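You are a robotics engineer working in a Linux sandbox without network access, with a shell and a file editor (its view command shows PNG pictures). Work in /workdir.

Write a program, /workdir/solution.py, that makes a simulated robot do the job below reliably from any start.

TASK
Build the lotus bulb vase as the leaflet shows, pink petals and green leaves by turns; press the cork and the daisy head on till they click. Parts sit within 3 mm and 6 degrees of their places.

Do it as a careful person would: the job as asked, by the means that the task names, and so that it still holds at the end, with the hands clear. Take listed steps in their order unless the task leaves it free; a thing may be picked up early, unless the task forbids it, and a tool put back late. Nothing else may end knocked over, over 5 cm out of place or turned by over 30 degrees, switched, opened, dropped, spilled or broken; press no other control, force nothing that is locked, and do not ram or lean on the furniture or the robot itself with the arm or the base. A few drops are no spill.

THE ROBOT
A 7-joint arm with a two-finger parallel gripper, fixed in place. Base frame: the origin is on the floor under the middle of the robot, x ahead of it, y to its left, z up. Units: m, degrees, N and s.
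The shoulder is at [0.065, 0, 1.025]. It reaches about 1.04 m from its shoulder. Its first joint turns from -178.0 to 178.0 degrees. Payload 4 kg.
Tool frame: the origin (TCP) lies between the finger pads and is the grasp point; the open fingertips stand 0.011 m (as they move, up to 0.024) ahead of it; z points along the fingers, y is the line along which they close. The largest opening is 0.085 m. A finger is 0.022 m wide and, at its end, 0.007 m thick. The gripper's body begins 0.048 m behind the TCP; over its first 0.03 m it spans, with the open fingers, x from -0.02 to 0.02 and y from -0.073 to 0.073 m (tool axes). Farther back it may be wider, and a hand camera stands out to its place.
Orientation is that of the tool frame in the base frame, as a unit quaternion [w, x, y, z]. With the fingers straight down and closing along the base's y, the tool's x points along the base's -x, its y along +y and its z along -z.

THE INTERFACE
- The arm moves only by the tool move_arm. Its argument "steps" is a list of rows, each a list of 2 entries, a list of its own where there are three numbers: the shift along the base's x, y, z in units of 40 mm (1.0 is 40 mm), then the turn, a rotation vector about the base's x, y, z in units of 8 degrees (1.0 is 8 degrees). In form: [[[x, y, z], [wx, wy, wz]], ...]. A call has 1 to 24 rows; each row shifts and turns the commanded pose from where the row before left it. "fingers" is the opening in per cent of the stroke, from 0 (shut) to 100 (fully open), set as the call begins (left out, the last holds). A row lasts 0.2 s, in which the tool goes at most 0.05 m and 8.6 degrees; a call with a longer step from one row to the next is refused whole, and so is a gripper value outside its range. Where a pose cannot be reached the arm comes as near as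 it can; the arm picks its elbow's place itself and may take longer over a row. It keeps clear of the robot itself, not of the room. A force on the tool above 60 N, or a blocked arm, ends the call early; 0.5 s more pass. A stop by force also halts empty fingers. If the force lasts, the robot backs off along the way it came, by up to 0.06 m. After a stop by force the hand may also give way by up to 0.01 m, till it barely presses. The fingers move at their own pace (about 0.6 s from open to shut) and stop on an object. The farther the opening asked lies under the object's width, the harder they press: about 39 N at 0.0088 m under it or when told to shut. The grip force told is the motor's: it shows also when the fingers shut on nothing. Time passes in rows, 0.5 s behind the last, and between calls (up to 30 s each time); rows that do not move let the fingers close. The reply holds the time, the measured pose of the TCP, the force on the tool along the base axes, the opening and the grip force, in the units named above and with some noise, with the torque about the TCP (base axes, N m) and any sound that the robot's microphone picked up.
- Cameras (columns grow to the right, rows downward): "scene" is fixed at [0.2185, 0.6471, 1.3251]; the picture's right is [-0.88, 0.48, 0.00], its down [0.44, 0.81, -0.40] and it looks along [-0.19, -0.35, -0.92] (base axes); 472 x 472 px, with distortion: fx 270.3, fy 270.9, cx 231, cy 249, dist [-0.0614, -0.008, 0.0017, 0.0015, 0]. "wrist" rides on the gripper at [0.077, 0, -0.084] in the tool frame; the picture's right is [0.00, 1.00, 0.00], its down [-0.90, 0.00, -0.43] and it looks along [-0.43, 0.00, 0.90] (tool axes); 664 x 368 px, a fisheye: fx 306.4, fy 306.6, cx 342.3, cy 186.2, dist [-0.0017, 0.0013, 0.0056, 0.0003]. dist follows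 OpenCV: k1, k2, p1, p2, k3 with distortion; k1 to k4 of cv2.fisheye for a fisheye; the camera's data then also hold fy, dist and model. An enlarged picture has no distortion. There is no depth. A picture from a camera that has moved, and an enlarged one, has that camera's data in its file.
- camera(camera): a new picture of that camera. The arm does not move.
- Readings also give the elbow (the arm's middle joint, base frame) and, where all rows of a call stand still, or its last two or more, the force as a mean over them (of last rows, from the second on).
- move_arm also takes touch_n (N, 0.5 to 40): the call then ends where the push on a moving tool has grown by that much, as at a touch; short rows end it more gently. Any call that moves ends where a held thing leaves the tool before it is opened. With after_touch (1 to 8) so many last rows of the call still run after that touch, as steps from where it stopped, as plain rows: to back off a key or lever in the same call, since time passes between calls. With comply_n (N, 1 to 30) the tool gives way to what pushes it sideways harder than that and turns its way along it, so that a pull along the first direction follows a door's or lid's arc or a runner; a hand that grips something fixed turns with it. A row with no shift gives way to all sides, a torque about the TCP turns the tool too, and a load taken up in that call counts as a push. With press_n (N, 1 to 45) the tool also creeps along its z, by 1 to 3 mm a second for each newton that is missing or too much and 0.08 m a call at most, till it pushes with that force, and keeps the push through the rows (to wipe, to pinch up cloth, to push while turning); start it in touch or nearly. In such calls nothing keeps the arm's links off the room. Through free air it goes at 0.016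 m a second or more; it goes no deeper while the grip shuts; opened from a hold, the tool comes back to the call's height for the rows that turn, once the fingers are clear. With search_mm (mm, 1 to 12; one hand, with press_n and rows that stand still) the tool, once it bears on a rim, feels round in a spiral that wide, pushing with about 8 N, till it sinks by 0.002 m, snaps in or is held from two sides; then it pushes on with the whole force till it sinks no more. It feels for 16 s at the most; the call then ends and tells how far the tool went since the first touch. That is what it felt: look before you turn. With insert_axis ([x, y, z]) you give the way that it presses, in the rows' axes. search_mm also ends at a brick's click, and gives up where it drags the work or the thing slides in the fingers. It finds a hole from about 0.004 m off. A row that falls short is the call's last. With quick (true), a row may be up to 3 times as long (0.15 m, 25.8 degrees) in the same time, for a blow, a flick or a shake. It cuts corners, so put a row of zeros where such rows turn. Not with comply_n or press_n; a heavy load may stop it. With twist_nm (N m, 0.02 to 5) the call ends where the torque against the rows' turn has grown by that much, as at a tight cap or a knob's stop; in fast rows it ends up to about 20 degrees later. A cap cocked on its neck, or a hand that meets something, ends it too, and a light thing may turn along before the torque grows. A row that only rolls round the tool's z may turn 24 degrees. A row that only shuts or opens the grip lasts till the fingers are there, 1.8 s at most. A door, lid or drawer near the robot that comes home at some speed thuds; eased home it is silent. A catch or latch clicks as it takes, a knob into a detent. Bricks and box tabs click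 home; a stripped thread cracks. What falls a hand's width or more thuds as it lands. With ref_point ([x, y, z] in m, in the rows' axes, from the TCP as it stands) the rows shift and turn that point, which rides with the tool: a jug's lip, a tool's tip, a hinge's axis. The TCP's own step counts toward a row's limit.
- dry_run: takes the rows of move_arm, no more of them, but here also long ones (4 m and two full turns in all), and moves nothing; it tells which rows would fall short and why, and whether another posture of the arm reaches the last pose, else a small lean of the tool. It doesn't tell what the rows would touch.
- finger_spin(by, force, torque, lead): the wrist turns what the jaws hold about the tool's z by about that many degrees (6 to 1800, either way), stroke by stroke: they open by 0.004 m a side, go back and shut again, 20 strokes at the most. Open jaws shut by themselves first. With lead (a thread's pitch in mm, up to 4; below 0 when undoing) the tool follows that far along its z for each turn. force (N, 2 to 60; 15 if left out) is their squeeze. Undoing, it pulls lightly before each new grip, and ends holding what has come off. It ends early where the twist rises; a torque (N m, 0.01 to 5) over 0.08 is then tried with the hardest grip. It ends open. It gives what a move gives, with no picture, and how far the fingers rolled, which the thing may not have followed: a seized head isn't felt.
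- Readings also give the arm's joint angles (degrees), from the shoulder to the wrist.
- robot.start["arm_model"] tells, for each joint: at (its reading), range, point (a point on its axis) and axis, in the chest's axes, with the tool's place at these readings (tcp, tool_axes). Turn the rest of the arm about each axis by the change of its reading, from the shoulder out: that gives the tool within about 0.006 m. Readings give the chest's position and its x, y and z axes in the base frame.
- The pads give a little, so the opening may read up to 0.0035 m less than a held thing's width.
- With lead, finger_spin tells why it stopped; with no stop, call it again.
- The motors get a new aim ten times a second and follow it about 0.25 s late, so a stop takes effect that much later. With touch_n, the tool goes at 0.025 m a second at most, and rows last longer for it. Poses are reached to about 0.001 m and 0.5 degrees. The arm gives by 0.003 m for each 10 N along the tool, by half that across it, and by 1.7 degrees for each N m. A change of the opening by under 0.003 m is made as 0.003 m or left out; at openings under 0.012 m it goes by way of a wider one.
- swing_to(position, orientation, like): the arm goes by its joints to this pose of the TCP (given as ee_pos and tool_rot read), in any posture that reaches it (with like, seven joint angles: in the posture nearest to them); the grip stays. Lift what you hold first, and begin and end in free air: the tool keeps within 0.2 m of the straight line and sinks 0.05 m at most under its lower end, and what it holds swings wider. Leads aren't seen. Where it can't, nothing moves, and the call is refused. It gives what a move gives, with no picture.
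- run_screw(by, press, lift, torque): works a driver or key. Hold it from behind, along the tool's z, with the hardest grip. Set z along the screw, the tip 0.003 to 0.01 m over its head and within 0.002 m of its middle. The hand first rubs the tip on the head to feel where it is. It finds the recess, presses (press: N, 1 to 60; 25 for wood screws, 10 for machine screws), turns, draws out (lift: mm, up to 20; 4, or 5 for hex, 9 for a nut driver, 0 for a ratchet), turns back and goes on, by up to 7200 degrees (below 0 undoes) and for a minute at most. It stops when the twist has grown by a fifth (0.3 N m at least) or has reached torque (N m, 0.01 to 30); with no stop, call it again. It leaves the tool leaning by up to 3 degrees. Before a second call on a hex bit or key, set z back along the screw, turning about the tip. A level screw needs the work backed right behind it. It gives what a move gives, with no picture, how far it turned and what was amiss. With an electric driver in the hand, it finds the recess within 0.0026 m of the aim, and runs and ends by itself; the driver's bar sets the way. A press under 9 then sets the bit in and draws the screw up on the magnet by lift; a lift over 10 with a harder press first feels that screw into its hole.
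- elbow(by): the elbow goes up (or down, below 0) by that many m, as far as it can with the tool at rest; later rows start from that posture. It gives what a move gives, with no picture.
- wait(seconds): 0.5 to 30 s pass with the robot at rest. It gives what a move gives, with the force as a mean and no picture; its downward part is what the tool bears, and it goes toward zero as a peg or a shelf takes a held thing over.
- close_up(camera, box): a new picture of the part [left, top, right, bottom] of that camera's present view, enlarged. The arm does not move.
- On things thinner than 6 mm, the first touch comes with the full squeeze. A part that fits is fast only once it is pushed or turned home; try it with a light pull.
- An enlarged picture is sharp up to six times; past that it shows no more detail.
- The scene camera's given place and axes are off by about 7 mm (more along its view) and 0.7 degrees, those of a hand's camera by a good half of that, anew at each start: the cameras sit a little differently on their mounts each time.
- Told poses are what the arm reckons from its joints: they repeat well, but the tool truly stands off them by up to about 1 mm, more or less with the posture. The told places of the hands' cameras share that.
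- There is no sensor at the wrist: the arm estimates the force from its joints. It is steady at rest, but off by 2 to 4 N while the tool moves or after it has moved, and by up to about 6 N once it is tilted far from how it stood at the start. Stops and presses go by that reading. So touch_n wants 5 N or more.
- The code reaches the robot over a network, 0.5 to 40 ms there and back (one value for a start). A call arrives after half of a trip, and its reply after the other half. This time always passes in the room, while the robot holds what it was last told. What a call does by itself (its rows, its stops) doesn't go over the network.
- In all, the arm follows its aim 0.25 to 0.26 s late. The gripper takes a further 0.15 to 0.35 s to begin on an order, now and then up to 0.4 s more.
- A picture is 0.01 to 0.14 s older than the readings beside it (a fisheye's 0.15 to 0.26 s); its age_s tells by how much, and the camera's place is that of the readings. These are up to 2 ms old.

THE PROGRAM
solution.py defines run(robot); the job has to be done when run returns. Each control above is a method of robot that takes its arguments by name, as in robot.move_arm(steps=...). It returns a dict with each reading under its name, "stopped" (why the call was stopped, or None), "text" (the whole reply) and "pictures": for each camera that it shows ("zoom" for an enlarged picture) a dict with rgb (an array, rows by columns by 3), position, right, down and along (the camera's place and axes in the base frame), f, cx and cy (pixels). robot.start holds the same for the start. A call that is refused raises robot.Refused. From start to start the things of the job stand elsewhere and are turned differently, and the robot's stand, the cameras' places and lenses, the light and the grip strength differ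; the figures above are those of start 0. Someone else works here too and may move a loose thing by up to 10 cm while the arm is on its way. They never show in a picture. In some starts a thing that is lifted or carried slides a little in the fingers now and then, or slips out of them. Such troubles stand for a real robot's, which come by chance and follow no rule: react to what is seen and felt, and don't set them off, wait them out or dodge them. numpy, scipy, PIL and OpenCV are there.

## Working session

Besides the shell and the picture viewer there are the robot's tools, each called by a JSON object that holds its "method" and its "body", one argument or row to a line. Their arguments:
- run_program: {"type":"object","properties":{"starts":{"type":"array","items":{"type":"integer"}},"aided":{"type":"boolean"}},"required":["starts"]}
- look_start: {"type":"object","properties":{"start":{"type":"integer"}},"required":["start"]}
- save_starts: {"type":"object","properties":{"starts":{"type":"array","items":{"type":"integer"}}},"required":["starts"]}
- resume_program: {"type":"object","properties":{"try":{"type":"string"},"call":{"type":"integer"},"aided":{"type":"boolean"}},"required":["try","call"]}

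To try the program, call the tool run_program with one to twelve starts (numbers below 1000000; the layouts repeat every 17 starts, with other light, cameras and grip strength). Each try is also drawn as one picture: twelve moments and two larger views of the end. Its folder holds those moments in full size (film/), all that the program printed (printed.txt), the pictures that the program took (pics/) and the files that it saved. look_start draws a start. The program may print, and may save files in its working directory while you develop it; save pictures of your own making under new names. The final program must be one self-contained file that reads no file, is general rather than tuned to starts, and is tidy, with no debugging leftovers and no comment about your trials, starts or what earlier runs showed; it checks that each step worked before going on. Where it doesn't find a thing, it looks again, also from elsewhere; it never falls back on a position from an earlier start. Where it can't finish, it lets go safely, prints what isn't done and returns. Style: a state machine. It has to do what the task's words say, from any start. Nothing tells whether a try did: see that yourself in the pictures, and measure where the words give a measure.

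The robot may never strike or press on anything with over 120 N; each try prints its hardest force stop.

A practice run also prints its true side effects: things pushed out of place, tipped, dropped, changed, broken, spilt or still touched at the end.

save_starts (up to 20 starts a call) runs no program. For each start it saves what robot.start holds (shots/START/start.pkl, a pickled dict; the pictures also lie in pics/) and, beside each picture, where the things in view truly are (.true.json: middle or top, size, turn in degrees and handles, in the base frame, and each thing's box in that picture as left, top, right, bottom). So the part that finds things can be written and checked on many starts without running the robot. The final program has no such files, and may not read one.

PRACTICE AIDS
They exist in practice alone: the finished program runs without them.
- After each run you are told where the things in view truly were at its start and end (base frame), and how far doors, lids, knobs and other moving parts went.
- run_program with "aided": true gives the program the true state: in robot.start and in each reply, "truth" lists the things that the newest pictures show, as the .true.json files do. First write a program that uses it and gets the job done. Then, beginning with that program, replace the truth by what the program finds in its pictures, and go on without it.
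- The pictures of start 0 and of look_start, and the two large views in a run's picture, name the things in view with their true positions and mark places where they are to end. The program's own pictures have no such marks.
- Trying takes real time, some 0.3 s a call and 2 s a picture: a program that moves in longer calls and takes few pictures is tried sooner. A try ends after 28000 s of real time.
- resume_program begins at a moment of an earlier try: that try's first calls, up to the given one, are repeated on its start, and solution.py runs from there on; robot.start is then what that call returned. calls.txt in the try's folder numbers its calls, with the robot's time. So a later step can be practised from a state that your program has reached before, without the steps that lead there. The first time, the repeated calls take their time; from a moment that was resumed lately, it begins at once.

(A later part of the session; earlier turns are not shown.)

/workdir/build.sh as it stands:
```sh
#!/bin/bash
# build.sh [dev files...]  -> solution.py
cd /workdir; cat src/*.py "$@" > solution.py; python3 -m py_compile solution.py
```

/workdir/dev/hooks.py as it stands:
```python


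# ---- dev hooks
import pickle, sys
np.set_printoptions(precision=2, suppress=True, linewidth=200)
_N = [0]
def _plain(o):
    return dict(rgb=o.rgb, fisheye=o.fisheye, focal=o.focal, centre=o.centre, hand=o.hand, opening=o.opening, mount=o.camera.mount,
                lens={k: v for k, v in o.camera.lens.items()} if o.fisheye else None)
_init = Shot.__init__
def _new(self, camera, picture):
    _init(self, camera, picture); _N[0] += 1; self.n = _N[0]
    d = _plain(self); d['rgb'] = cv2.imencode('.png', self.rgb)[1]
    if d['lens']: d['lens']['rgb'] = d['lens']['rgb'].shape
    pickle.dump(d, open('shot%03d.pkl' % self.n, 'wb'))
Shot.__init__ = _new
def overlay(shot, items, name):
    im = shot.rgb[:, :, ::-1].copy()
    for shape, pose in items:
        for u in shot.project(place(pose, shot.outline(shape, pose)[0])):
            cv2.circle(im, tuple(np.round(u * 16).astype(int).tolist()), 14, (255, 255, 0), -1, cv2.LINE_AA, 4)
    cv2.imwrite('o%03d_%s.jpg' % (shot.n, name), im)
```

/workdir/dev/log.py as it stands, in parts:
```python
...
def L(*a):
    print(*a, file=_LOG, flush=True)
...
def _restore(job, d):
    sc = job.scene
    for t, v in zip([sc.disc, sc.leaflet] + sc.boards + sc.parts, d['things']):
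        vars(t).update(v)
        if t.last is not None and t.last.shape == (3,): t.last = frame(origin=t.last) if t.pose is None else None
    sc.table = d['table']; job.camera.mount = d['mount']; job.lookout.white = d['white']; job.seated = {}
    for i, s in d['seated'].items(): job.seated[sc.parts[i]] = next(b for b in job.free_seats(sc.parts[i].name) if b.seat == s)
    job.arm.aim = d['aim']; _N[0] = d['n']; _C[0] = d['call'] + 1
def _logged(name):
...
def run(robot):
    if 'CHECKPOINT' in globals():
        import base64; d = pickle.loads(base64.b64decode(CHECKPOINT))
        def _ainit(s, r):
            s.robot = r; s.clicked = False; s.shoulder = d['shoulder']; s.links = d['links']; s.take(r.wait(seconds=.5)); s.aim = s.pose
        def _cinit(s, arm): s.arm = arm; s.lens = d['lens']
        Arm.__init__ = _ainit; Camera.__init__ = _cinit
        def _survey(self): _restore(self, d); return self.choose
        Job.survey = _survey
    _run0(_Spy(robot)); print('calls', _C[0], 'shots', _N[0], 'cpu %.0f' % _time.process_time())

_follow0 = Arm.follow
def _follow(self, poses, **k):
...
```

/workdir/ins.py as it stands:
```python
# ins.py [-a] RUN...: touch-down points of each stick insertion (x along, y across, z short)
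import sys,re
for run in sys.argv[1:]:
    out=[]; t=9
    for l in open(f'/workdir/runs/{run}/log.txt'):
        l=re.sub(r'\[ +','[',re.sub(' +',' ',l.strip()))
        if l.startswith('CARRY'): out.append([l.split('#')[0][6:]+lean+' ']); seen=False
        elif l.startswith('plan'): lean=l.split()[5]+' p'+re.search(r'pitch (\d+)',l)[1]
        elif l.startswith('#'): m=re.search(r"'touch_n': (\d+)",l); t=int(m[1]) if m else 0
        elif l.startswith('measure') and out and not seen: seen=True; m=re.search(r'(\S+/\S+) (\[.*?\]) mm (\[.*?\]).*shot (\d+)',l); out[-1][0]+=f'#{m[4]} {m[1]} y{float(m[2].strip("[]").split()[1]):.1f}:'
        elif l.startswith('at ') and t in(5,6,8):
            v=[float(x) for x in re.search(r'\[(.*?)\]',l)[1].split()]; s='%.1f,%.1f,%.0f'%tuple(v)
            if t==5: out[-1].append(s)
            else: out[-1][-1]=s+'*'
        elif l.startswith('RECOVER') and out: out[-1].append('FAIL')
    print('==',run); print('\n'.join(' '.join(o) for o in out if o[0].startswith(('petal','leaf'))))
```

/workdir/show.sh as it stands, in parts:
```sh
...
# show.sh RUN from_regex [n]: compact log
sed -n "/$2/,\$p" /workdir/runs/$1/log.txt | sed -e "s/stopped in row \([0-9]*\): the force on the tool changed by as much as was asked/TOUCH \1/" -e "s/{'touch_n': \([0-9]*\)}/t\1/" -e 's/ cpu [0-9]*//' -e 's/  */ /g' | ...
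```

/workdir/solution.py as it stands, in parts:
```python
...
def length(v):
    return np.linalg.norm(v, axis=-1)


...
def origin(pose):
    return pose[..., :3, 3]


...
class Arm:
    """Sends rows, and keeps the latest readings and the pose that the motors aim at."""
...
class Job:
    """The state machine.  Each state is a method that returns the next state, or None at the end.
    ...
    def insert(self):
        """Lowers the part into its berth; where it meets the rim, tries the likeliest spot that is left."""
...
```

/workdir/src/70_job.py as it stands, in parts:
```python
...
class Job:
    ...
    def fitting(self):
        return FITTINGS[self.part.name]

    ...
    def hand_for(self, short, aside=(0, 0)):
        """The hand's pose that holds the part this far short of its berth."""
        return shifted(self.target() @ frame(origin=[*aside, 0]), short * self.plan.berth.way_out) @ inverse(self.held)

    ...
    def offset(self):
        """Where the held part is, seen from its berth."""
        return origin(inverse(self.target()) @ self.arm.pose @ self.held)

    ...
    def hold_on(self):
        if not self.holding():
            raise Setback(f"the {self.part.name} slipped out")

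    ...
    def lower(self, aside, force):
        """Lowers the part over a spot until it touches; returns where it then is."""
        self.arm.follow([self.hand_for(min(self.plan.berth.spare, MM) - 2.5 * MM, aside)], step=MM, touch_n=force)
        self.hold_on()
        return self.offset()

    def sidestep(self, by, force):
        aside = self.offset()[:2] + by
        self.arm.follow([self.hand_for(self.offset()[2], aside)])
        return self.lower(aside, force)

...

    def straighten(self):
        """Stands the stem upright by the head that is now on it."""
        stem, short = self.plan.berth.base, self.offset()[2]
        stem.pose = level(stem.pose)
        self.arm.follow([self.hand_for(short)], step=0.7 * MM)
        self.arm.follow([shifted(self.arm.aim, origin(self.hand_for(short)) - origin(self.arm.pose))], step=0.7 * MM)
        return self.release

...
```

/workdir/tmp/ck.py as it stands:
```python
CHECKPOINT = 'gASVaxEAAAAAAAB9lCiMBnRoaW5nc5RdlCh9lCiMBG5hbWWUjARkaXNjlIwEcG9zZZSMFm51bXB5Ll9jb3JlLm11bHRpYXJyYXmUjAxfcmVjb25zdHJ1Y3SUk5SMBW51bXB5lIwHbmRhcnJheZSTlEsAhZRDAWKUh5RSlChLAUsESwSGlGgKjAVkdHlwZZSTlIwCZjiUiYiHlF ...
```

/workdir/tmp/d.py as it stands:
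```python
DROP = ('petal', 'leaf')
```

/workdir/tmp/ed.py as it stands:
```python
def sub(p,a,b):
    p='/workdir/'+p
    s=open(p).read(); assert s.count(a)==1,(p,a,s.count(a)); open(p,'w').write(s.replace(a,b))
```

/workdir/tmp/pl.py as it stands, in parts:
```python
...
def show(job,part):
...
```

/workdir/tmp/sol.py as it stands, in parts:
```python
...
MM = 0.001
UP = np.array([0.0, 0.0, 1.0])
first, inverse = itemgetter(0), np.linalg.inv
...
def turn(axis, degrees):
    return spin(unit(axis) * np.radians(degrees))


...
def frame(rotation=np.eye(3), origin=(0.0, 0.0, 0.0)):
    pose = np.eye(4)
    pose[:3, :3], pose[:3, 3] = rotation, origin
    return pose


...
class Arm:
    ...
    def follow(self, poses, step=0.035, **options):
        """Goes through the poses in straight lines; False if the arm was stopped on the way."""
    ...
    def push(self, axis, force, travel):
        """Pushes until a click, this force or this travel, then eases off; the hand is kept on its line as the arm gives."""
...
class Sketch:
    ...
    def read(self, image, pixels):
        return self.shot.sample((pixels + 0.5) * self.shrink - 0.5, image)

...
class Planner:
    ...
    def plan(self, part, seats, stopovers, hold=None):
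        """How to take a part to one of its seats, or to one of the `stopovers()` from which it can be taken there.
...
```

{"method": "run_program", "body": {
  "starts": [75,87,69,56,60,61]
}}

```text
start 75: the program ran to its end; ended at 1189 s after 688 calls; force stops 0; side effects: none; picture: runs/042_start75/film.png
truly, at the start (base frame, m): slotted lotus disc middle [0.592, 0.353, 0.774], turned -142.0 degrees; pink craft stick petal middle [0.307, 0.535, 0.812], turned 48.0 degrees; green craft stick leaf middle [0.38, 0.469, 0.801], turned 48.0 degrees; pink craft stick petal middle [0.397, 0.561, 0.812], turned 48.0 degrees; green craft stick leaf middle [0.342, 0.503, 0.801], turned 48.0 degrees; pink craft stick petal middle [0.418, 0.434, 0.812], turned 48.0 degrees; green craft stick leaf middle [0.359, 0.596, 0.801], turned 48.0 degrees; pink craft stick petal middle [0.472, 0.494, 0.812], turned 48.0 degrees; green craft stick leaf middle [0.433, 0.529, 0.801], turned 48.0 degrees; large pearl ring middle [0.636, 0.163, 0.779], turned -45.0 degrees; dabbed bulb middle [0.83, 0.324, 0.786], turned -49.0 degrees; small pearl ring middle [0.686, 0.113, 0.778], turned -45.0 degrees; flower stem middle [0.774, 0.194, 0.807], turned -45.0 degrees; cork middle [0.703, -0.023, 0.779], turned -144.0 degrees; daisy head middle [0.576, 0.112, 0.779], turned 94.0 degrees; petal board middle [0.388, 0.516, 0.769], turned -42.0 degrees
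truly, at the end (base frame, m): slotted lotus disc middle [0.592, 0.353, 0.774], turned -142.0 degrees; pink craft stick petal middle [0.642, 0.391, 0.807], turned -52.0 degrees; green craft stick leaf middle [0.599, 0.411, 0.797], turned -7.0 degrees; pink craft stick petal middle [0.63, 0.303, 0.807], turned 38.0 degrees; green craft stick leaf middle [0.534, 0.361, 0.797], turned 83.0 degrees; pink craft stick petal middle [0.542, 0.315, 0.807], turned -52.0 degrees; green craft stick leaf middle [0.65, 0.346, 0.797], turned -97.0 degrees; pink craft stick petal middle [0.553, 0.403, 0.807], turned 38.0 degrees; green craft stick leaf middle [0.585, 0.295, 0.797], turned 173.0 degrees; large pearl ring middle [0.592, 0.353, 0.784], turned -34.0 degrees; dabbed bulb middle [0.592, 0.354, 0.833], turned 72.0 degrees; small pearl ring middle [0.592, 0.354, 0.857], turned 68.0 degrees; flower stem middle [0.592, 0.354, 0.921], turned -26.0 degrees; cork middle [0.592, 0.354, 0.889], turned 105.0 degrees; daisy head middle [0.593, 0.355, 0.963], turned 127.0 degrees; petal board middle [0.388, 0.515, 0.769], turned -42.0 degrees
78 Setback: there is no way to move the bulb
267 Setback: the hand did not get where it should (stopped in row 9: the held thing left the tool; the commanded pose is now the measured one)
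592 Setback: the leaf does not sit as it should
The vase is built.
calls 688 shots 138 cpu 134

start 87: the program ran to its end; ended at 859 s after 530 calls; force stops 0; side effects: none; picture: runs/042_start87/film.png
truly, at the start (base frame, m): slotted lotus disc middle [0.451, 0.411, 0.774], turned -43.0 degrees; pink craft stick petal middle [0.179, 0.602, 0.812], turned 51.0 degrees; green craft stick leaf middle [0.255, 0.54, 0.801], turned 51.0 degrees; pink craft stick petal middle [0.268, 0.633, 0.812], turned 51.0 degrees; green craft stick leaf middle [0.216, 0.572, 0.801], turned 51.0 degrees; pink craft stick petal middle [0.295, 0.508, 0.812], turned 51.0 degrees; green craft stick leaf middle [0.228, 0.666, 0.801], turned 51.0 degrees; pink craft stick petal middle [0.346, 0.57, 0.812], turned 51.0 degrees; green craft stick leaf middle [0.305, 0.603, 0.801], turned 51.0 degrees; large pearl ring middle [0.532, 0.261, 0.779], turned -49.0 degrees; dabbed bulb middle [0.762, 0.429, 0.786], turned 136.0 degrees; small pearl ring middle [0.578, 0.208, 0.778], turned -49.0 degrees; flower stem middle [0.672, 0.283, 0.807], turned -49.0 degrees; cork middle [0.601, 0.101, 0.779], turned 177.0 degrees; daisy head middle [0.429, 0.238, 0.771], turned -7.0 degrees; trimmings board middle [0.609, 0.242, 0.77], turned -49.0 degrees
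truly, at the end (base frame, m): slotted lotus disc middle [0.451, 0.411, 0.774], turned -43.0 degrees; pink craft stick petal middle [0.494, 0.457, 0.807], turned -43.0 degrees; green craft stick leaf middle [0.453, 0.353, 0.797], turned -178.0 degrees; pink craft stick petal middle [0.405, 0.454, 0.807], turned 47.0 degrees; green craft stick leaf middle [0.449, 0.469, 0.797], turned -178.0 degrees; pink craft stick petal middle [0.497, 0.368, 0.807], turned 47.0 degrees; green craft stick leaf middle [0.509, 0.413, 0.797], turned 92.0 degrees; pink craft stick petal middle [0.407, 0.365, 0.807], turned 137.0 degrees; green craft stick leaf middle [0.393, 0.41, 0.797], turned 92.0 degrees; large pearl ring middle [0.45, 0.412, 0.784], turned -51.0 degrees; dabbed bulb middle [0.45, 0.411, 0.833], turned 168.0 degrees; small pearl ring middle [0.45, 0.411, 0.857], turned -87.0 degrees; flower stem middle [0.45, 0.411, 0.921], turned -24.0 degrees; cork middle [0.45, 0.411, 0.889], turned -142.0 degrees; daisy head middle [0.45, 0.411, 0.963], turned 16.0 degrees; trimmings board middle [0.609, 0.242, 0.77], turned -49.0 degrees
The vase is built.
calls 530 shots 112 cpu 81

start 69: the program ran to its end; ended at 1372 s after 830 calls; force stops 0; side effects: none; picture: runs/042_start69/film.png
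truly, at the start (base frame, m): slotted lotus disc middle [0.377, 0.407, 0.774], turned -42.0 degrees; pink craft stick petal middle [0.093, 0.596, 0.812], turned 38.0 degrees; green craft stick leaf middle [0.154, 0.519, 0.801], turned 38.0 degrees; pink craft stick petal middle [0.187, 0.606, 0.812], turned 38.0 degrees; green craft stick leaf middle [0.123, 0.558, 0.801], turned 38.0 degrees; pink craft stick petal middle [0.186, 0.478, 0.812], turned 38.0 degrees; green craft stick leaf middle [0.155, 0.647, 0.801], turned 38.0 degrees; pink craft stick petal middle [0.249, 0.528, 0.812], turned 38.0 degrees; large pearl ring middle [0.421, 0.232, 0.779], turned -47.0 degrees; dabbed bulb middle [0.501, 0.3, 0.825], turned -47.0 degrees; small pearl ring middle [0.469, 0.181, 0.778], turned -47.0 degrees; flower stem middle [0.56, 0.26, 0.807], turned -47.0 degrees; cork middle [0.598, 0.361, 0.771], turned 75.0 degrees; daisy head middle [0.546, 0.157, 0.779], turned -47.0 degrees; petal board middle [0.17, 0.563, 0.769], turned -52.0 degrees
truly, at the end (base frame, m): slotted lotus disc middle [0.379, 0.403, 0.774], turned -43.0 degrees; pink craft stick petal middle [0.336, 0.357, 0.809], turned -43.0 degrees; green craft stick leaf middle [0.376, 0.462, 0.797], turned 2.0 degrees; pink craft stick petal middle [0.425, 0.361, 0.807], turned -133.0 degrees; green craft stick leaf middle [0.382, 0.345, 0.797], turned 2.0 degrees; pink craft stick petal middle [0.333, 0.446, 0.807], turned 47.0 degrees; green craft stick leaf middle [0.321, 0.401, 0.797], turned 92.0 degrees; pink craft stick petal middle [0.422, 0.45, 0.807], turned 137.0 degrees; green craft stick leaf middle [0.437, 0.406, 0.797], turned 92.0 degrees; dabbed bulb middle [0.379, 0.403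, 0.833], turned -34.0 degrees; small pearl ring middle [0.379, 0.403, 0.857], turned -9.0 degrees; flower stem middle [0.38, 0.404, 0.921], turned -21.0 degrees; cork middle [0.379, 0.403, 0.889], turned 25.0 degrees; daisy head middle [0.38, 0.404, 0.963], turned 0.0 degrees; trimmings board middle [0.498, 0.216, 0.77], turned -47.0 degrees; lotus leaflet middle [0.491, 0.681, 0.893], turned -52.0 degrees
truly, parts that move: tweezers arm turns from 0 (shut) to 4 (open) degrees: -0 at the start, -0 to -0 on the way, -0 at the end
332 Setback: the petal does not go in
434 Setback: the hand did not get where it should (stopped in row 13: the held thing left the tool; the commanded pose is now the measured one)
572 Setback: the leaf does not go in
614 Setback: the leaf does not sit as it should
The vase is built.
calls 830 shots 133 cpu 105

start 56: the program ran to its end; ended at 1682 s after 1059 calls; force stops 0; side effects: none; picture: runs/042_start56/film.png
truly, at the start (base frame, m): slotted lotus disc middle [0.506, 0.338, 0.774], turned -49.0 degrees; pink craft stick petal middle [0.206, 0.471, 0.812], turned 51.0 degrees; green craft stick leaf middle [0.282, 0.41, 0.801], turned 51.0 degrees; pink craft stick petal middle [0.295, 0.502, 0.812], turned 51.0 degrees; green craft stick leaf middle [0.243, 0.441, 0.801], turned 51.0 degrees; pink craft stick petal middle [0.323, 0.377, 0.812], turned 51.0 degrees; green craft stick leaf middle [0.255, 0.535, 0.801], turned 51.0 degrees; pink craft stick petal middle [0.373, 0.44, 0.812], turned 51.0 degrees; green craft stick leaf middle [0.332, 0.472, 0.801], turned 51.0 degrees; large pearl ring middle [0.524, 0.121, 0.779], turned -46.0 degrees; dabbed bulb middle [0.602, 0.191, 0.825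], turned -46.0 degrees; small pearl ring middle [0.572, 0.071, 0.778], turned -46.0 degrees; flower stem middle [0.662, 0.151, 0.807], turned -46.0 degrees; cork middle [0.584, -0.013, 0.779], turned -67.0 degrees; daisy head middle [0.65, 0.049, 0.779], turned -46.0 degrees; petal board middle [0.288, 0.457, 0.769], turned -39.0 degrees
truly, at the end (base frame, m): slotted lotus disc middle [0.495, 0.33, 0.774], turned -49.0 degrees; pink craft stick petal middle [0.542, 0.371, 0.807], turned 131.0 degrees; green craft stick leaf middle [0.49, 0.271, 0.797], turned 176.0 degrees; pink craft stick petal middle [0.454, 0.378, 0.807], turned 41.0 degrees; green craft stick leaf middle [0.499, 0.388, 0.797], turned -4.0 degrees; pink craft stick petal middle [0.447, 0.289, 0.807], turned 131.0 degrees; green craft stick leaf middle [0.553, 0.325, 0.797], turned 86.0 degrees; pink craft stick petal middle [0.535, 0.282, 0.807], turned 41.0 degrees; green craft stick leaf middle [0.436, 0.334, 0.797], turned 86.0 degrees; large pearl ring middle [0.494, 0.33, 0.784], turned -28.0 degrees; dabbed bulb middle [0.495, 0.33, 0.833], turned -29.0 degrees; small pearl ring middle [0.495, 0.33, 0.857], turned -45.0 degrees; flower stem middle [0.495, 0.33, 0.921], turned -11.0 degrees; cork middle [0.495, 0.33, 0.889], turned -22.0 degrees; daisy head middle [0.495, 0.33, 0.963], turned -19.0 degrees; lotus leaflet middle [0.622, 0.532, 0.893], turned -41.0 degrees
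316 Setback: the petal does not go in
391 Setback: the petal does not go in
476 Setback: the petal does not go in
507 Setback: the disc is not where it was
518 Setback: the disc is not where it was
529 Setback: the disc is not where it was
651 Setback: the petal does not go in
739 Setback: the petal does not go in
746 Setback: the petal has turned in the fingers
The vase is built.
calls 1059 shots 155 cpu 92

start 60: the program ran to its end; ended at 994 s after 577 calls; force stops 0; side effects: none; picture: runs/042_start60/film.png
truly, at the start (base frame, m): slotted lotus disc middle [0.369, 0.339, 0.774], turned -40.0 degrees; pink craft stick petal middle [0.069, 0.515, 0.812], turned 52.0 degrees; green craft stick leaf middle [0.146, 0.455, 0.801], turned 52.0 degrees; pink craft stick petal middle [0.157, 0.547, 0.812], turned 52.0 degrees; green craft stick leaf middle [0.106, 0.486, 0.801], turned 52.0 degrees; pink craft stick petal middle [0.187, 0.423, 0.812], turned 52.0 degrees; green craft stick leaf middle [0.116, 0.579, 0.801], turned 52.0 degrees; pink craft stick petal middle [0.236, 0.486, 0.812], turned 52.0 degrees; green craft stick leaf middle [0.195, 0.518, 0.801], turned 52.0 degrees; large pearl ring middle [0.417, 0.161, 0.779], turned -45.0 degrees; dabbed bulb middle [0.495, 0.232, 0.825], turned -45.0 degrees; small pearl ring middle [0.467, 0.111, 0.778], turned -45.0 degrees; flower stem middle [0.555, 0.192, 0.807], turned -45.0 degrees; cork middle [0.508, 0.01, 0.779], turned -39.0 degrees; daisy head middle [0.545, 0.09, 0.779], turned -45.0 degrees; trimmings board middle [0.495, 0.147, 0.77], turned -45.0 degrees
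truly, at the end (base frame, m): slotted lotus disc middle [0.369, 0.34, 0.774], turned -40.0 degrees; pink craft stick petal middle [0.33, 0.291, 0.807], turned -40.0 degrees; green craft stick leaf middle [0.427, 0.345, 0.797], turned -85.0 degrees; pink craft stick petal middle [0.418, 0.3, 0.807], turned 50.0 degrees; green craft stick leaf middle [0.375, 0.281, 0.797], turned -175.0 degrees; pink craft stick petal middle [0.409, 0.388, 0.807], turned 140.0 degrees; green craft stick leaf middle [0.311, 0.334, 0.797], turned -85.0 degrees; pink craft stick petal middle [0.32, 0.38, 0.808], turned 50.0 degrees; green craft stick leaf middle [0.364, 0.398, 0.797], turned 5.0 degrees; large pearl ring middle [0.369, 0.34, 0.784], turned -78.0 degrees; dabbed bulb middle [0.37, 0.339, 0.833], turned -31.0 degrees; small pearl ring middle [0.37, 0.339, 0.857], turned -90.0 degrees; flower stem middle [0.37, 0.34, 0.921], turned -14.0 degrees; cork middle [0.37, 0.339, 0.889], turned 3.0 degrees; daisy head middle [0.37, 0.34, 0.963], turned 8.0 degrees; lotus leaflet middle [0.476, 0.617, 0.893], turned -41.0 degrees
truly, parts that move: tweezers arm turns from 0 (shut) to 4 (open) degrees: -0 at the start, -0 to -0 on the way, -0 at the end; turntable plate turns from 0 (shut) to 360 (open) degrees: -0 at the start, -0 to -0 on the way, -0 at the end
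465 Setback: the fingers missed the daisy
The vase is built.
calls 577 shots 119 cpu 105

start 61: the program ran to its end; ended at 1431 s after 877 calls; force stops 0; side effects: none; picture: runs/042_start61/film.png
truly, at the start (base frame, m): slotted lotus disc middle [0.413, 0.372, 0.774], turned -132.0 degrees; pink craft stick petal middle [0.131, 0.561, 0.812], turned 53.0 degrees; green craft stick leaf middle [0.209, 0.502, 0.801], turned 53.0 degrees; pink craft stick petal middle [0.219, 0.594, 0.812], turned 53.0 degrees; green craft stick leaf middle [0.169, 0.532, 0.801], turned 53.0 degrees; pink craft stick petal middle [0.25, 0.47, 0.812], turned 53.0 degrees; green craft stick leaf middle [0.178, 0.626, 0.801], turned 53.0 degrees; pink craft stick petal middle [0.299, 0.534, 0.812], turned 53.0 degrees; green craft stick leaf middle [0.257, 0.565, 0.801], turned 53.0 degrees; large pearl ring middle [0.46, 0.198, 0.779], turned -45.0 degrees; dabbed bulb middle [0.537, 0.269, 0.825], turned -45.0 degrees; small pearl ring middle [0.509, 0.149, 0.778], turned -45.0 degrees; flower stem middle [0.597, 0.23, 0.807], turned -45.0 degrees; cork middle [0.648, 0.284, 0.772], turned 153.0 degrees; daisy head middle [0.53, 0.026, 0.779], turned 57.0 degrees; trimmings board middle [0.537, 0.184, 0.77], turned -45.0 degrees
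truly, at the end (base frame, m): slotted lotus disc middle [0.418, 0.377, 0.774], turned -132.0 degrees; pink craft stick petal middle [0.46, 0.424, 0.807], turned -42.0 degrees; green craft stick leaf middle [0.359, 0.374, 0.797], turned 93.0 degrees; pink craft stick petal middle [0.464, 0.334, 0.807], turned 48.0 degrees; green craft stick leaf middle [0.421, 0.319, 0.797], turned 3.0 degrees; pink craft stick petal middle [0.371, 0.419, 0.807], turned -132.0 degrees; green craft stick leaf middle [0.476, 0.38, 0.797], turned -87.0 degrees; pink craft stick petal middle [0.375, 0.33, 0.807], turned -42.0 degrees; green craft stick leaf middle [0.415, 0.435, 0.797], turned 3.0 degrees; dabbed bulb middle [0.418, 0.377, 0.833], turned -20.0 degrees; small pearl ring middle [0.418, 0.377, 0.857], turned 34.0 degrees; flower stem middle [0.417, 0.377, 0.921], turned -21.0 degrees; cork middle [0.418, 0.377, 0.889], turned -140.0 degrees; daisy head middle [0.417, 0.377, 0.963], turned 93.0 degrees; trimmings board middle [0.537, 0.184, 0.77], turned -45.0 degrees; lotus leaflet middle [0.573, 0.61, 0.893], turned -46.0 degrees
truly, parts that move: tweezers arm turns from 0 (shut) to 4 (open) degrees: -0 at the start, -0 to -0 on the way, -0 at the end
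322 Setback: the petal does not go in
427 Setback: the petal does not go in
652 Setback: the petal does not go in
The vase is built.
calls 877 shots 125 cpu 94
```

```bash
cd /workdir; R="042_start75 042_start87 042_start69 042_start56 042_start60 042_start61"; python3 ins.py $R | cut -c1-330; python3 story.py 042_start75 042_start60 | cut -c1-250
```

```text
== 042_start75
petal 1->25 p0  FAIL
petal 14->25 p115 #67 0.50/0.91 y1.5:
petal 60->5 p30 #71 0.79/0.81 y-0.2: -0.1,0.6,1*
petal 4->25 p0 #77 0.76/0.75 y-0.3: -0.1,-0.4,0
petal 7->15 p10 #83 0.96/0.70 y-0.9: -0.4,1.2,1*
petal 28->0 p25 #89 0.90/0.81 y-0.0: 0.5,0.3,0
leaf 5->30 p5 #95 0.85/0.87 y-0.6: -0.4,-0.1,-0
leaf 4->30 p5 #101 1.06/0.92 y0.9: -0.8,0.3,12 -0.3,-0.4,0*
leaf 18->5 p20 #107 1.06/0.90 y0.3: -0.2,-1.8,-0*
leaf 31->5 p30 #113 1.02/0.83 y0.8: -0.1,-1.4,0* FAIL
== 042_start87
petal 3->25 p0 #48 0.72/0.85 y0.9: 0.2,0.4,-0
petal 1->25 p0 #54 0.85/0.84 y0.5: 0.2,0.3,12 0.4,-0.7,0*
petal 17->10 p15 #60 0.95/0.88 y0.6: 0.1,-0.1,12 0.3,-0.0,0*
petal 17->10 p15 #66 0.98/0.77 y0.4: 0.0,-0.3,-0
leaf 6->30 p5 #72 0.93/0.89 y0.4: 0.5,0.2,0
leaf 6->30 p5 #78 0.85/0.55 y1.5: -0.1,0.1,12 -0.0,0.7,0*
leaf 4->20 p5 #84 1.01/0.90 y1.0: 0.3,-0.2,-1
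leaf 5->20 p5 #90 0.96/0.91 y0.9: 0.2,-0.5,-0
== 042_start69
petal 8->20 p5 #48 0.78/0.78 y-1.2: 0.0,-0.2,0
petal 3->25 p0 #54 0.90/0.87 y-1.5: -0.4,0.5,5* -0.1,1.2,14 0.0,0.6,14 0.1,-0.2,14 -0.1,-1.1,12 -0.8,0.6,14 -1.1,-0.9,14 -0.3,-0.8,5* 1.1,-0.1,14 0.9,-1.2,14 0.7,-1.5,14 1.0,-2.5,14 -1.3,1.0,14 -1.7,0.1,15 -1.6,-0.3,14 -1.1,-1.9,13 FAIL
petal -1->23 p2 #57 0.79/0.82 y0.1: -0.3,-0.1,1
petal 9->15 p10 #63 0.76/0.84 y0.9: 0.6,0.2,2*
petal 17->5 p20 #69 0.93/0.88 y-0.9: 0.7,0.0,12 0.6,-0.3,12 0.1,-0.0,2*
leaf 5->30 p5  FAIL
leaf 30->30 p60 #82 0.98/0.87 y-0.6:
leaf 60->5 p30 #86 0.89/0.94 y-3.1: 0.2,0.7,13 0.6,-0.6,12 0.6,-0.6,12 0.2,-2.0,12 0.1,0.5,13 -0.1,-2.1,13 -0.0,-2.1,13 -0.1,-2.3,13 -0.2,0.1,13 -0.4,-1.1,13 -0.6,-1.7,13 0.1,-3.0,12 0.3,1.4,12 0.7,0.9,13 -0.2,-0.6,13 0.5,-0.9,13 0.1,1.7,11* FAIL
leaf -1->1 p26 #89 1.04/0.94 y5.2: 0.1,1.9,2* 0.9,2.5,1* FAIL
leaf 4->30 p5 #98 0.81/0.92 y0.6: 0.1,-0.3,0
leaf 5->30 p5 #104 1.05/0.92 y-0.7: 0.0,0.4,12 0.4,0.0,3* 0.5,0.4,14 0.4,-0.0,14 0.4,-1.0,13 -0.2,-1.4,1*
leaf 1->25 p0 #110 0.70/0.61 y1.3: -0.0,0.0,0
== 042_start56
petal 1->25 p0 #45 0.75/0.82 y-1.1: 0.4,-0.2,-0
petal 3->25 p0 #51 0.91/0.89 y-0.9: 0.0,0.2,13 -0.3,1.5,-0*
petal 12->10 p15 #57 0.97/0.84 y-1.0: 0.8,0.1,13 0.1,-0.4,12 -0.0,-0.7,6* -0.3,0.7,16 -0.4,-0.7,15 -0.5,-0.6,10* 0.0,0.9,16 -0.5,0.5,16 -0.3,-0.9,16 -0.4,-1.5,16 1.4,-0.9,16 1.3,-0.8,16 1.0,-2.2,16 0.8,-3.2,15 -1.4,0.8,16 -1.5,0.3,16 -1.5,-2.4,16 -1.5,-2.2,16 FAIL
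petal -1->11 p14 #60 1.02/0.71 y2.1: 0.3,2.4,6* 0.3,2.4,16 0.3,0.5,16 -0.1,0.5,16 -0.1,-0.2,9* 0.4,1.4,16 0.6,-0.3,16 0.6,-0.2,16 0.8,-2.0,16 -0.4,2.1,16 -0.7,1.1,16 -0.4,0.6,16 -0.9,-1.5,16 1.1,1.5,16 0.7,0.5,16 0.3,-0.6,16 1.0,-1.3,16 FAIL
petal -1->10 p15 #63 1.01/0.74 y0.2: -0.3,1.1,9* -0.2,0.2,15 -0.6,0.1,8* 1.1,0.5,16 1.1,0.5,16 1.2,-1.3,16 0.9,-1.2,16 -1.7,0.5,16 -1.5,0.1,16 -1.9,-0.7,16 -1.5,-1.7,15 0.7,1.5,16 0.4,0.7,16 0.7,-0.0,16 0.5,-1.5,16 FAIL
petal -1->15 p15 #66 0.72/0.86 y-1.2: 0.1,0.4,1*
petal 20->5 p20 #70 0.96/0.88 y0.5: FAIL
petal -1->6 p19 #75 0.96/0.85 y0.1: FAIL
petal -1->6 p19 #80 0.91/0.76 y0.8: FAIL
petal -1->19 p19 #85 0.89/0.80 y-0.2: 0.3,-0.0,1*
petal 27->5 p30 #90 0.80/0.79 y2.4: -0.1,1.0,14 -0.4,-0.5,14 -0.9,-0.7,14 -0.6,-2.0,14 -0.1,0.7,13 -0.5,-0.4,14 -0.5,-1.4,13 -0.6,-1.7,13 0.4,0.1,12 0.4,-0.5,13 0.4,-2.1,13 0.0,-2.5,13 -0.9,1.1,10* 0.4,0.7,9* FAIL
petal -1->7 p32 #93 0.96/0.86 y5.6: -0.3,0.8,12 0.2,-0.8,12* -0.1,1.0,12 -0.3,-0.3,12 -0.2,-2.9,9* -0.1,-3.0,11* -0.5,-2.5,9* 0.7,-1.6,12 1.1,-3.7,12 0.6,-4.8,12 0.1,-6.2,10* FAIL
petal -1->10 p35 #96 0.92/0.95 y5.9: FAIL
petal -1->50 p50 #99 0.79/0.83 y-0.0: 0.3,0.3,11 0.4,-0.7,11 -0.1,1.1,1
petal 15->10 p15 #103 1.03/0.85 y0.6: 0.4,0.3,12 0.1,-0.1,-0*
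petal 37->15 p40 #109 0.82/0.84 y0.4: -0.2,0.4,-0
leaf 7->30 p5 #115 0.92/0.91 y0.3: -0.5,-0.0,0
leaf 6->30 p5 #121 1.08/0.94 y1.4: 0.7,-0.2,12 0.6,0.6,-0
leaf 1->25 p0 #127 1.06/0.94 y1.1: 0.3,-1.4,-0*
leaf 6->20 p5 #133 0.84/0.91 y-0.8: 0.2,-0.1,0
== 042_start60
petal 2->25 p0 #45 0.81/0.84 y0.7: 0.3,0.3,0
petal 3->25 p0 #51 0.69/0.86 y0.2: -0.2,0.2,0
petal 4->25 p0 #57 0.78/0.78 y-1.5: -0.7,-0.1,1*
petal 18->5 p20 #63 0.86/0.89 y1.5: -0.9,-0.3,13 -0.1,-0.5,-0*
leaf 6->30 p5 #69 0.85/0.90 y1.0: 0.2,-0.2,0
leaf 6->30 p5 #75 0.88/0.90 y0.8: 0.0,0.2,0
leaf 3->30 p5 #81 0.93/0.93 y0.7: 0.5,-0.3,1*
leaf 6->30 p5 #87 0.87/0.86 y0.3: 0.3,0.1,0
== 042_start61
petal 2->25 p0 #48 0.77/0.78 y0.3: 0.6,0.2,1
petal 9->20 p5 #54 0.81/0.82 y0.1: 0.0,-0.1,12 -0.3,0.4,5* 0.4,0.1,13 0.4,0.6,14 0.3,0.9,14 0.5,1.9,14 -0.8,-1.1,13 -0.5,0.0,13 -0.4,0.7,6* -0.1,-1.0,11* 0.3,-1.3,12* FAIL
petal -1->29 p4 #57 0.74/0.86 y1.1: 0.2,0.2,-0
petal 9->20 p5 #63 0.63/0.53 y-2.2: -0.0,-1.2,18 -1.0,-1.3,18 -0.8,-2.7,18 -1.0,-3.5,18 0.1,1.1,16 0.4,0.4,17 -0.1,-0.4,17 -0.4,-1.4,18 -0.3,1.5,16 -0.7,0.3,16 -0.4,-0.4,16 -0.5,-1.0,17 1.2,0.5,16 1.4,-0.3,17 1.1,-1.0,16 0.6,-1.8,17 0.6,3.4,14 0.5,2.3,15 0.9,1.1,15 0.5,-0.3,16 FAIL
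petal -1->4 p4 #66 0.83/0.86 y7.3: -0.1,0.0,10 -0.1,-0.3,10 0.2,0.7,10 -0.0,-1.1,10 -0.3,1.4,10 0.0,-2.3,10 -0.9,0.1,-0
petal 20->5 p20 #70 0.96/0.73 y-1.7: -0.3,-1.5,5* -0.2,-0.4,16 -0.0,0.1,16 0.3,0.8,17 0.6,1.7,17 0.3,-2.2,13 -0.1,-3.0,4* -1.0,-3.2,12 -0.7,-2.7,2*
petal 22->5 p20 #76 0.97/0.64 y-0.5: -0.2,0.1,12 -0.3,-1.1,10* 0.6,-1.9,13 0.2,-2.1,6* 0.8,-0.3,16 0.7,-1.4,16 1.1,-2.2,16 0.6,-4.3,14 -0.5,-0.4,16 -0.8,-1.4,16 -0.3,-3.2,16 -0.3,-4.3,3* -0.2,-1.7,16 -0.6,-3.4,16 0.1,-4.7,3* FAIL
petal -1->5 p20 #79 1.01/0.78 y-2.0: 0.2,-0.1,0
leaf 7->30 p5 #85 0.83/0.94 y0.8: 0.7,0.1,-0
leaf 6->30 p5 #91 1.09/0.90 y0.8: -0.8,0.2,12 -0.4,0.5,4* -0.7,-0.7,-0
leaf 4->30 p5 #97 0.86/0.85 y-0.7: -0.2,-0.2,-0
leaf 1->25 p0 #103 0.78/0.78 y0.8: 0.1,-0.3,0
== 042_start75
large ring #47: p0/0>disc
bulb #78: !78 no way to move the bulb; DRAG st-NO 0.18/0.07 [778 327 779] t45 st 0.75/0.71 [866 294 787] t105
bulb #108: p130/28>table p40/65>disc
small ring #164: p0/0>bulb
cork #191: p20/47>bulb PRESS
petal #255: p0/1>disc !267 SLIP; st-NO 0.00/0.00 [501 438 803] t12 st 1.02/0.67 [453 552 777 ] t101 st 1.04/0.63 [454 552 777] t102
petal #304: p115/14>trimmings p30/60>disc
petal #362: p0/4>disc
petal #387: p10/7>disc
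petal #414: p25/28>disc
leaf #446: p5/5>disc
leaf #475: p5/4>disc
leaf #515: p20/18>disc
leaf #552: p30/31>disc !592 does not sit as it should; st 0.96/0.55 [649 346 796] t24
stem #605: p10/10>cork
daisy #636: p0/0>stem
== 042_start60
large ring #47: p0/0>disc
bulb #74: p0/0>disc
small ring #100: p0/0>bulb
cork #133: p0/0>bulb PRESS
petal #185: p0/2>disc
petal #209: p0/3>disc
petal #233: p0/4>disc
petal #266: p20/18>disc
leaf #304: p5/6>disc
leaf #328: p5/6>disc
leaf #359: p5/3>disc
leaf #394: p5/6>disc
stem #419: p0/0>cork
daisy #456: p0/0>stem !465 fingers missed the daisy; st-NO 0.16/0.19 [558 99 787] t122 st 0.89/0.64 [491 23 778] t0
daisy #492: p0/0>stem
```

```bash
cd /workdir && n=$(grep -n "shot 57" runs/042_start56/log.txt | head -1 | cut -d: -f1); sed -n "$((n-7)),$((n+52))p" runs/042_start56/log.txt | sed -e "s/stopped in row \([0-9]*\): the force on the tool changed by as much as was asked/TOUCH \1/" -e "s/{'touch_n': \([0-9]*\)}/t\1/" -e 's/ cpu [0-9]*//' -e 's/  */ /g' | awk '/^ at /{printf "%s",$0; next}{printf "\n%s",$0}' | cut -c1-170; grep -A2 "^CARRY petal" runs/042_start56/log.txt | grep -v "^--\|CARRY" | cut -c1-120
```

```text
 confirm petal True 0.94/0.83 [322.2 377.2 811.5] tilt 3.2 moved [-0.5 -0.3 -0.1] shot 55
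GRASP petal #239
 #241 5 t7 z828.8 F [1.1, -0.3, 1.9] w32.0 0.0 | | 
 #242 8 t9 z828.4 F [0.6, -0.4, 2.0] w32.0 0.0 | | 
 #243 2 t7 z825.6 F [0.3, -0.4, 2.3] w32.0 0.0 | | 
 #244 3 {'fingers': 10.588235294117649} z825.5 F [0.3, -0.3, 2.3] w17.9 28.9 | | 
CARRY petal #245
 measure petal 0.97/0.84 [-0.1 -1.01 0.01] mm [-1.4 0.1 0.2] deg shot 57
 disc 1.00 [-0. 0.23 0.14] mm [ 0. 0. -0.] deg shot 58
INSERT petal #251
 #252 8 t9 z835.6 F [-0.4, -0.2, 0.1] w17.9 28.8 | |  at [ 0.1 0.2 16.1] aim [0. 0.4]
 #253 19 t5 z832.3 F [-0.1, -1.9, 0.4] w17.9 29.0 | TOUCH 7 |  at [ 0.8 0.1 12.7] aim [0. 0.4]
 #255 16 t5 z831.8 F [0.2, -1.4, -0.2] w17.9 29.3 | TOUCH 5 |  at [ 0.1 -0.4 12.3] aim [ 0.8 -0.8]
 #257 15 t5 z826.2 F [1.1, -1.1, 3.6] w17.9 29.8 | TOUCH 9 |  at [-0.3 -0.8 6.4] aim [ 0.1 -1.3]
 #259 9 t6 z826.1 F [0.8, -1.4, 2.6] w17.9 28.7 | TOUCH 5 |  at [-0.3 -0.7 6.1] aim [-0.3 -0.8]
 #261 9 t8 z825.8 F [0.1, -1.9, 2.5] w17.9 28.6 | TOUCH 5 |  at [-0.1 -0.7 5.9] aim [-0.3 0.5]
 #263 9 t8 z825.4 F [1.4, 0.3, 2.5] w17.9 29.2 | TOUCH 6 |  at [-0. -0.7 5.5] aim [-0.1 -3.1]
 #265 5 t9 z835.3 F [0.1, 0.3, 0.3] w17.9 29.0 | |  at [-0.6 -1.1 16.3] aim [-0.3 0.7]
 #266 8 t9 z835.4 F [-0.2, -1.1, 2.0] w17.9 29.1 | |  at [-0.3 0.4 15.9] aim [-0.3 0.7]
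 #267 8 t9 z835.3 F [-0.4, 0.2, 1.3] w17.9 28.9 | |  at [-0.3 0.4 15.8] aim [-0.3 0.7]
 #268 8 t9 z835.4 F [-0.6, 0.6, -0.1] w17.9 28.7 | |  at [ 0.2 0.3 15.9] aim [-0.3 0.7]
 #269 8 t9 z835.4 F [-0.9, -2.0, 1.3] w17.9 29.0 | |  at [-1. 0.6 15.8] aim [-0.3 0.7]
 #270 9 t9 z835.3 F [-1.5, 0.0, 2.2] w17.9 28.7 | |  at [-0.2 0.6 15.8] aim [-0.3 0.7]
 #271 19 t5 z835.3 F [-1.3, 0.3, 0.8] w17.9 28.8 | TOUCH 4 |  at [-0.3 0.7 15.8] aim [-0.3 0.7]
 #273 19 t5 z834.3 F [-1.9, -0.2, 0.9] w17.9 28.8 | TOUCH 4 |  at [-0.4 -0.7 15.2] aim [-0.3 -0.2]
 #275 18 t5 z829.7 F [0.9, 1.7, -0.7] w17.9 29.0 | TOUCH 8 |  at [-0.7 -1.2 10.3] aim [-0.4 -1.6]
 #277 13 t6 z829.5 F [-0.3, 0.9, 1.2] w17.9 29.2 | TOUCH 5 |  at [-0.7 -1.2 10.1] aim [-0.7 -1.2]
 #279 13 t8 z829.4 F [-0.5, 0.1, 0.8] w17.9 29.1 | TOUCH 5 |  at [-0.6 -0.7 10. ] aim [-0.7 -0. ]
 #281 13 t8 z829.4 F [0.0, 1.0, 0.7] w17.9 29.1 | TOUCH 6 |  at [-0.5 -0.6 10. ] aim [-0.6 -3.1]
 #283 6 t9 z835.8 F [-0.9, -1.0, 1.4] w17.9 29.1 | |  at [ 0.2 -0.2 16.6] aim [-0.3 0.7]
 #284 8 t9 z835.8 F [-2.1, -0.4, 3.7] w17.9 29.0 | |  at [-0.6 0.1 16.4] aim [-0.3 0.7]
 #285 8 t9 z835.8 F [-0.5, -0.9, 2.1] w17.9 28.9 | |  at [-0. 0.4 16.3] aim [-0.3 0.7]
 #286 8 t9 z835.9 F [-1.3, 0.1, 1.5] w17.9 28.6 | |  at [-1.4 0.5 16.4] aim [-0.3 0.7]
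 #287 8 t9 z836.0 F [-0.3, 0.6, 2.9] w17.9 29.0 | |  at [-0.4 1.2 16.2] aim [-0.3 0.7]
 #288 8 t9 z836.0 F [-0.1, -0.1, 3.0] w17.9 28.6 | |  at [-0.7 0.7 16.4] aim [-0.3 0.7]
   measure petal 0.75/0.82 [-0.2  -1.15  0.  ] mm [-1.   0.1 -0.8] deg shot 45
   disc 1.00 [-0.15  0.12 -0.26] mm [-0. -0. -0.] deg shot 46
   measure petal 0.91/0.89 [ 0.28 -0.86  0.02] mm [-1.1 -0.4  0.9] deg shot 51
   disc 1.00 [-0.1   0.07 -0.03] mm [-0. -0. -0.] deg shot 52
   measure petal 0.97/0.84 [-0.1  -1.01  0.01] mm [-1.4  0.1  0.2] deg shot 57
   disc 1.00 [-0.    0.23  0.14] mm [ 0.  0. -0.] deg shot 58
   measure petal 1.02/0.71 [ 0.12  2.12 -0.28] mm [ 1.3 -0.  -0.2] deg shot 60
   disc 1.00 [-2.46  0.23  0.07] mm [ 0.   0.  -0.1] deg shot 61
   measure petal 1.01/0.74 [ 0.02  0.25 -0.11] mm [-0.2 -0.1  0. ] deg shot 63
   disc 0.30 [-1.33  0.17  0.03] mm [0.  0.  0.3] deg shot 64
   measure petal 0.72/0.86 [ 0.02 -1.16  0.06] mm [-1.1  0.  -0.2] deg shot 66
   disc 0.91 [-0.33  0.29 -0.02] mm [ 0.   0.  -0.2] deg shot 67
   measure petal 0.96/0.88 [-0.03  0.47  0.  ] mm [ 0.6  0.  -0.5] deg shot 70
   disc 0.00 [ 0. -0.  0.] mm [-0. -0.  0.] deg shot 71
   measure petal 0.96/0.85 [-0.02  0.05  0.  ] mm [ 0.  -0.   0.3] deg shot 75
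   disc 0.00 [ 0. -0.  0.] mm [-0. -0.  0.] deg shot 76
   measure petal 0.91/0.76 [0.02 0.77 0.25] mm [-0.   0.1 -0.2] deg shot 80
   disc 0.00 [ 0. -0.  0.] mm [-0. -0.  0.] deg shot 81
   measure petal 0.89/0.80 [ 0.19 -0.24  0.02] mm [-0.5 -0.3  0.2] deg shot 85
   disc 0.91 [-0.27 -0.23  0.01] mm [ 0. -0. -0.] deg shot 86
   measure petal 0.80/0.79 [-0.2   2.4  -0.73] mm [ 1.9  0.2 -0.1] deg shot 90
INSERT petal #578 cpu 64
   measure petal 0.96/0.86 [-0.21  5.6   0.22] mm [3.4 0.3 0.6] deg shot 93
   disc 0.19 [-0.67 -0.85  0.01] mm [-0.   0.   0.1] deg shot 94
   measure petal 0.92/0.95 [0.02 5.92 2.94] mm [14.3 -0.2 -0. ] deg shot 96
RECOVER petal #746 cpu 66 the petal has turned in the fingers
   measure petal 0.79/0.83 [ 0.06 -0.01 -0.03] mm [-0.  -0.1 -0. ] deg shot 99
   disc 0.79 [-0.13 -0.28  0.09] mm [0. 0. 0.] deg shot 100
   measure petal 1.03/0.85 [-0.33  0.62  0.05] mm [0.7 0.6 0.3] deg shot 103
   disc 0.29 [-1.29 -0.14  0.02] mm [-0.   0.  -0.1] deg shot 104
   measure petal 0.82/0.84 [-0.8   0.4  -0.12] mm [0.4 0.8 0.2] deg shot 109
INSERT petal #837 cpu 72
```

```bash
cd /workdir/tmp && cat > e1.py <<'EOF'
from ed import sub
s=open('/workdir/src/70_job.py').read()
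a=s.index('    def sidestep'); b=s.index('    def straighten')
s=s[:a]+'''    def try_again(self, force, by=(0, 0), rock=0.0):
        """Lowers the part once more, after a step aside or after rocking it about its foot."""
        foot = frame(origin=3 * MM * UP)
        aside = self.offset()[:2] + by
        self.held = self.held @ foot @ frame(turn([1, 0, 0], rock)) @ inverse(foot)
        self.arm.follow([self.hand_for(self.offset()[2], aside)])
        return self.lower(aside, force)

    def feel_in(self, aside, uphill):
        """Works the part in at one spot; returns the places where it was held up.

        On the low rim of a slanted slot it steps uphill till the high wall catches it.  A stick that jams is rocked.
        """
        berth, touches = self.plan.berth, [self.lower(aside, 5)]
        rim = berth.entry - self.RIM
        while uphill.any() and touches[-1][2] > rim and len(touches) < 4:
            touches.append(self.try_again(5, by=0.9 * uphill))
        if berth.spare + MM < touches[-1][2] < rim:
            touches.append(self.try_again(6))
        for rock in (2, -4, -2, 6) if isinstance(self.part.shape, Stick) else [0]:
            if berth.spare + 2 * MM < touches[-1][2] < rim:
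                touches.append(self.try_again(7, rock=rock))
        if self.fitting.force and not self.arm.clicked:
            self.arm.push(-berth.way_out, self.fitting.force, touches[-1][2] + 4 * MM)
            self.hold_on()
        return touches

'''+s[b:]
open('/workdir/src/70_job.py','w').write(s)
EOF
python3 e1.py; cd ..; for r in 56 69 61; do grep -n "^CHOOSE" runs/042_start$r/log.txt | sed -n 5,9p | tr '\n' ' '; echo; done; cat > show.sh <<'EOF'
#!/bin/bash
# show.sh RUN from_regex [n]: compact log (settling moves left out)
sed -n "/$2/,\$p" /workdir/runs/$1/log.txt | sed -e "s/stopped in row \([0-9]*\): the force on the tool changed by as much as was asked/TOUCH \1/" -e "s/{'touch_n': \([0-9]*\)}/t\1/" -e 's/ cpu [0-9]*//' -e 's/  */ /g' | awk '/^ at /{printf "%s",$0; next}{printf "\n%s",$0}' | grep -v " t9 .*| | " | cut -c1-190 | head -${3:-60}
EOF
echo "STOP_AFTER=7" > tmp/d.py; ls runs/042_start56/ck*
```

```text
117:CHOOSE cork #165 cpu 42 159:CHOOSE petal #201 cpu 44 194:CHOOSE petal #235 cpu 47 1127:CHOOSE petal #820 cpu 70 1163:CHOOSE petal #852 cpu 72 
179:CHOOSE cork #215 cpu 55 207:CHOOSE petal #241 cpu 58 343:CHOOSE petal #351 cpu 62 378:CHOOSE petal #383 cpu 64 423:CHOOSE petal #423 cpu 66 
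157:CHOOSE cork #208 cpu 56 183:CHOOSE petal #233 cpu 61 323:CHOOSE petal #342 cpu 63 606:CHOOSE petal #552 cpu 70 766:CHOOSE petal #670 cpu 73 
runs/042_start56/ck047.pkl
runs/042_start56/ck071.pkl
runs/042_start56/ck095.pkl
runs/042_start56/ck1014.pkl
runs/042_start56/ck1056.pkl
runs/042_start56/ck121.pkl
runs/042_start56/ck165.pkl
runs/042_start56/ck201.pkl
runs/042_start56/ck235.pkl
runs/042_start56/ck820.pkl
runs/042_start56/ck852.pkl
runs/042_start56/ck878.pkl
runs/042_start56/ck918.pkl
runs/042_start56/ck954.pkl
runs/042_start56/ck980.pkl
```

```bash
cd /workdir && cat > ck.sh <<'EOF'
#!/bin/bash
# ck.sh MORE RUN:CALL [RUN:CALL...] [extra dev .py files] -> solution.py that restores the matching checkpoint and stops after MORE parts
cd /workdir; echo "MORE = $1; CHECKPOINTS = []" > tmp/ck.py; shift; extra=""
for a in "$@"; do case $a in *.py) extra="$extra $a";; *) echo "CHECKPOINTS.append('$(base64 -w0 runs/${a%:*}/ck$(printf %03d ${a#*:}).pkl)')" >> tmp/ck.py;; esac; done
./build.sh dev/hooks.py dev/log.py tmp/ck.py $extra
EOF
python3 - <<'EOF'
import sys; sys.path.insert(0,'/workdir/tmp')
from ed import sub
sub('dev/log.py', """    if 'CHECKPOINT' in globals():
        import base64; d = pickle.loads(base64.b64decode(CHECKPOINT))
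""", """    if 'CHECKPOINTS' in globals():
        import base64; at = np.array(robot.wait(seconds=.5)['ee_pos'])
        d = min((pickle.loads(base64.b64decode(c)) for c in CHECKPOINTS), key=lambda d: length(origin(d['aim']) - at))
        globals()['STOP_AFTER'] = len(d['seated']) + MORE; _C[0] = 0
""")
sub('dev/log.py', "_C[0] = d['call'] + 1", "_C[0] = d['call'] + 2")
sub('dev/log.py', "_follow0 = Arm.follow", """_ta0 = Job.try_again
def _ta(self, force, by=(0, 0), rock=0.0):
    if rock: L('   rock', rock)
    return _ta0(self, force, by, rock)
Job.try_again = _ta
_follow0 = Arm.follow""")
EOF
./ck.sh 2 042_start56:235 042_start69:241 042_start61:233
```

```text
(no output)
```

{"method": "resume_program", "body": {
  "try": "042_start56",
  "call": 235
}}

```text
start 56: the program ran to its end; ended at 643 s after 171 calls; force stops 0; side effects: none; picture: runs/043_start56/film.png
truly, at the start (base frame, m): slotted lotus disc middle [0.506, 0.338, 0.774], turned -49.0 degrees; pink craft stick petal middle [0.206, 0.471, 0.812], turned 51.0 degrees; green craft stick leaf middle [0.282, 0.41, 0.801], turned 51.0 degrees; pink craft stick petal middle [0.295, 0.502, 0.812], turned 51.0 degrees; green craft stick leaf middle [0.243, 0.441, 0.801], turned 51.0 degrees; pink craft stick petal middle [0.323, 0.377, 0.812], turned 51.0 degrees; green craft stick leaf middle [0.255, 0.535, 0.801], turned 51.0 degrees; pink craft stick petal middle [0.373, 0.44, 0.812], turned 51.0 degrees; green craft stick leaf middle [0.332, 0.472, 0.801], turned 51.0 degrees; large pearl ring middle [0.524, 0.121, 0.779], turned -46.0 degrees; dabbed bulb middle [0.602, 0.191, 0.825], turned -46.0 degrees; small pearl ring middle [0.572, 0.071, 0.778],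 turned -46.0 degrees; flower stem middle [0.662, 0.151, 0.807], turned -46.0 degrees; cork middle [0.584, -0.013, 0.779], turned -67.0 degrees; daisy head middle [0.65, 0.049, 0.779], turned -46.0 degrees; petal board middle [0.288, 0.457, 0.769], turned -39.0 degrees
truly, at the end (base frame, m): slotted lotus disc middle [0.505, 0.339, 0.774], turned -50.0 degrees; pink craft stick petal middle [0.553, 0.379, 0.807], turned -50.0 degrees; green craft stick leaf middle [0.282, 0.41, 0.801], turned 51.0 degrees; pink craft stick petal middle [0.465, 0.387, 0.807], turned 40.0 degrees; green craft stick leaf middle [0.243, 0.441, 0.801], turned 51.0 degrees; green craft stick leaf middle [0.255, 0.535, 0.801], turned 51.0 degrees; pink craft stick petal middle [0.545, 0.29, 0.807], turned 40.0 degrees; green craft stick leaf middle [0.332, 0.472, 0.801], turned 51.0 degrees; large pearl ring middle [0.504, 0.339, 0.784], turned -28.0 degrees; dabbed bulb middle [0.505, 0.339, 0.833], turned -29.0 degrees; small pearl ring middle [0.505, 0.338, 0.857], turned -45.0 degrees; flower stem middle [0.662, 0.151, 0.807], turned -46.0 degrees; cork middle [0.505, 0.339, 0.889], turned -22.0 degrees; daisy head middle [0.65, 0.049, 0.779], turned -46.0 degrees; lotus leaflet middle [0.622, 0.532, 0.893], turned -41.0 degrees; trimmings board middle [0.601, 0.106, 0.77], turned -46.0 degrees
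352 Setback: the petal does not go in
Not done: leaf, leaf, leaf, leaf, stem, daisy.
calls 406 shots 69 cpu 5
```

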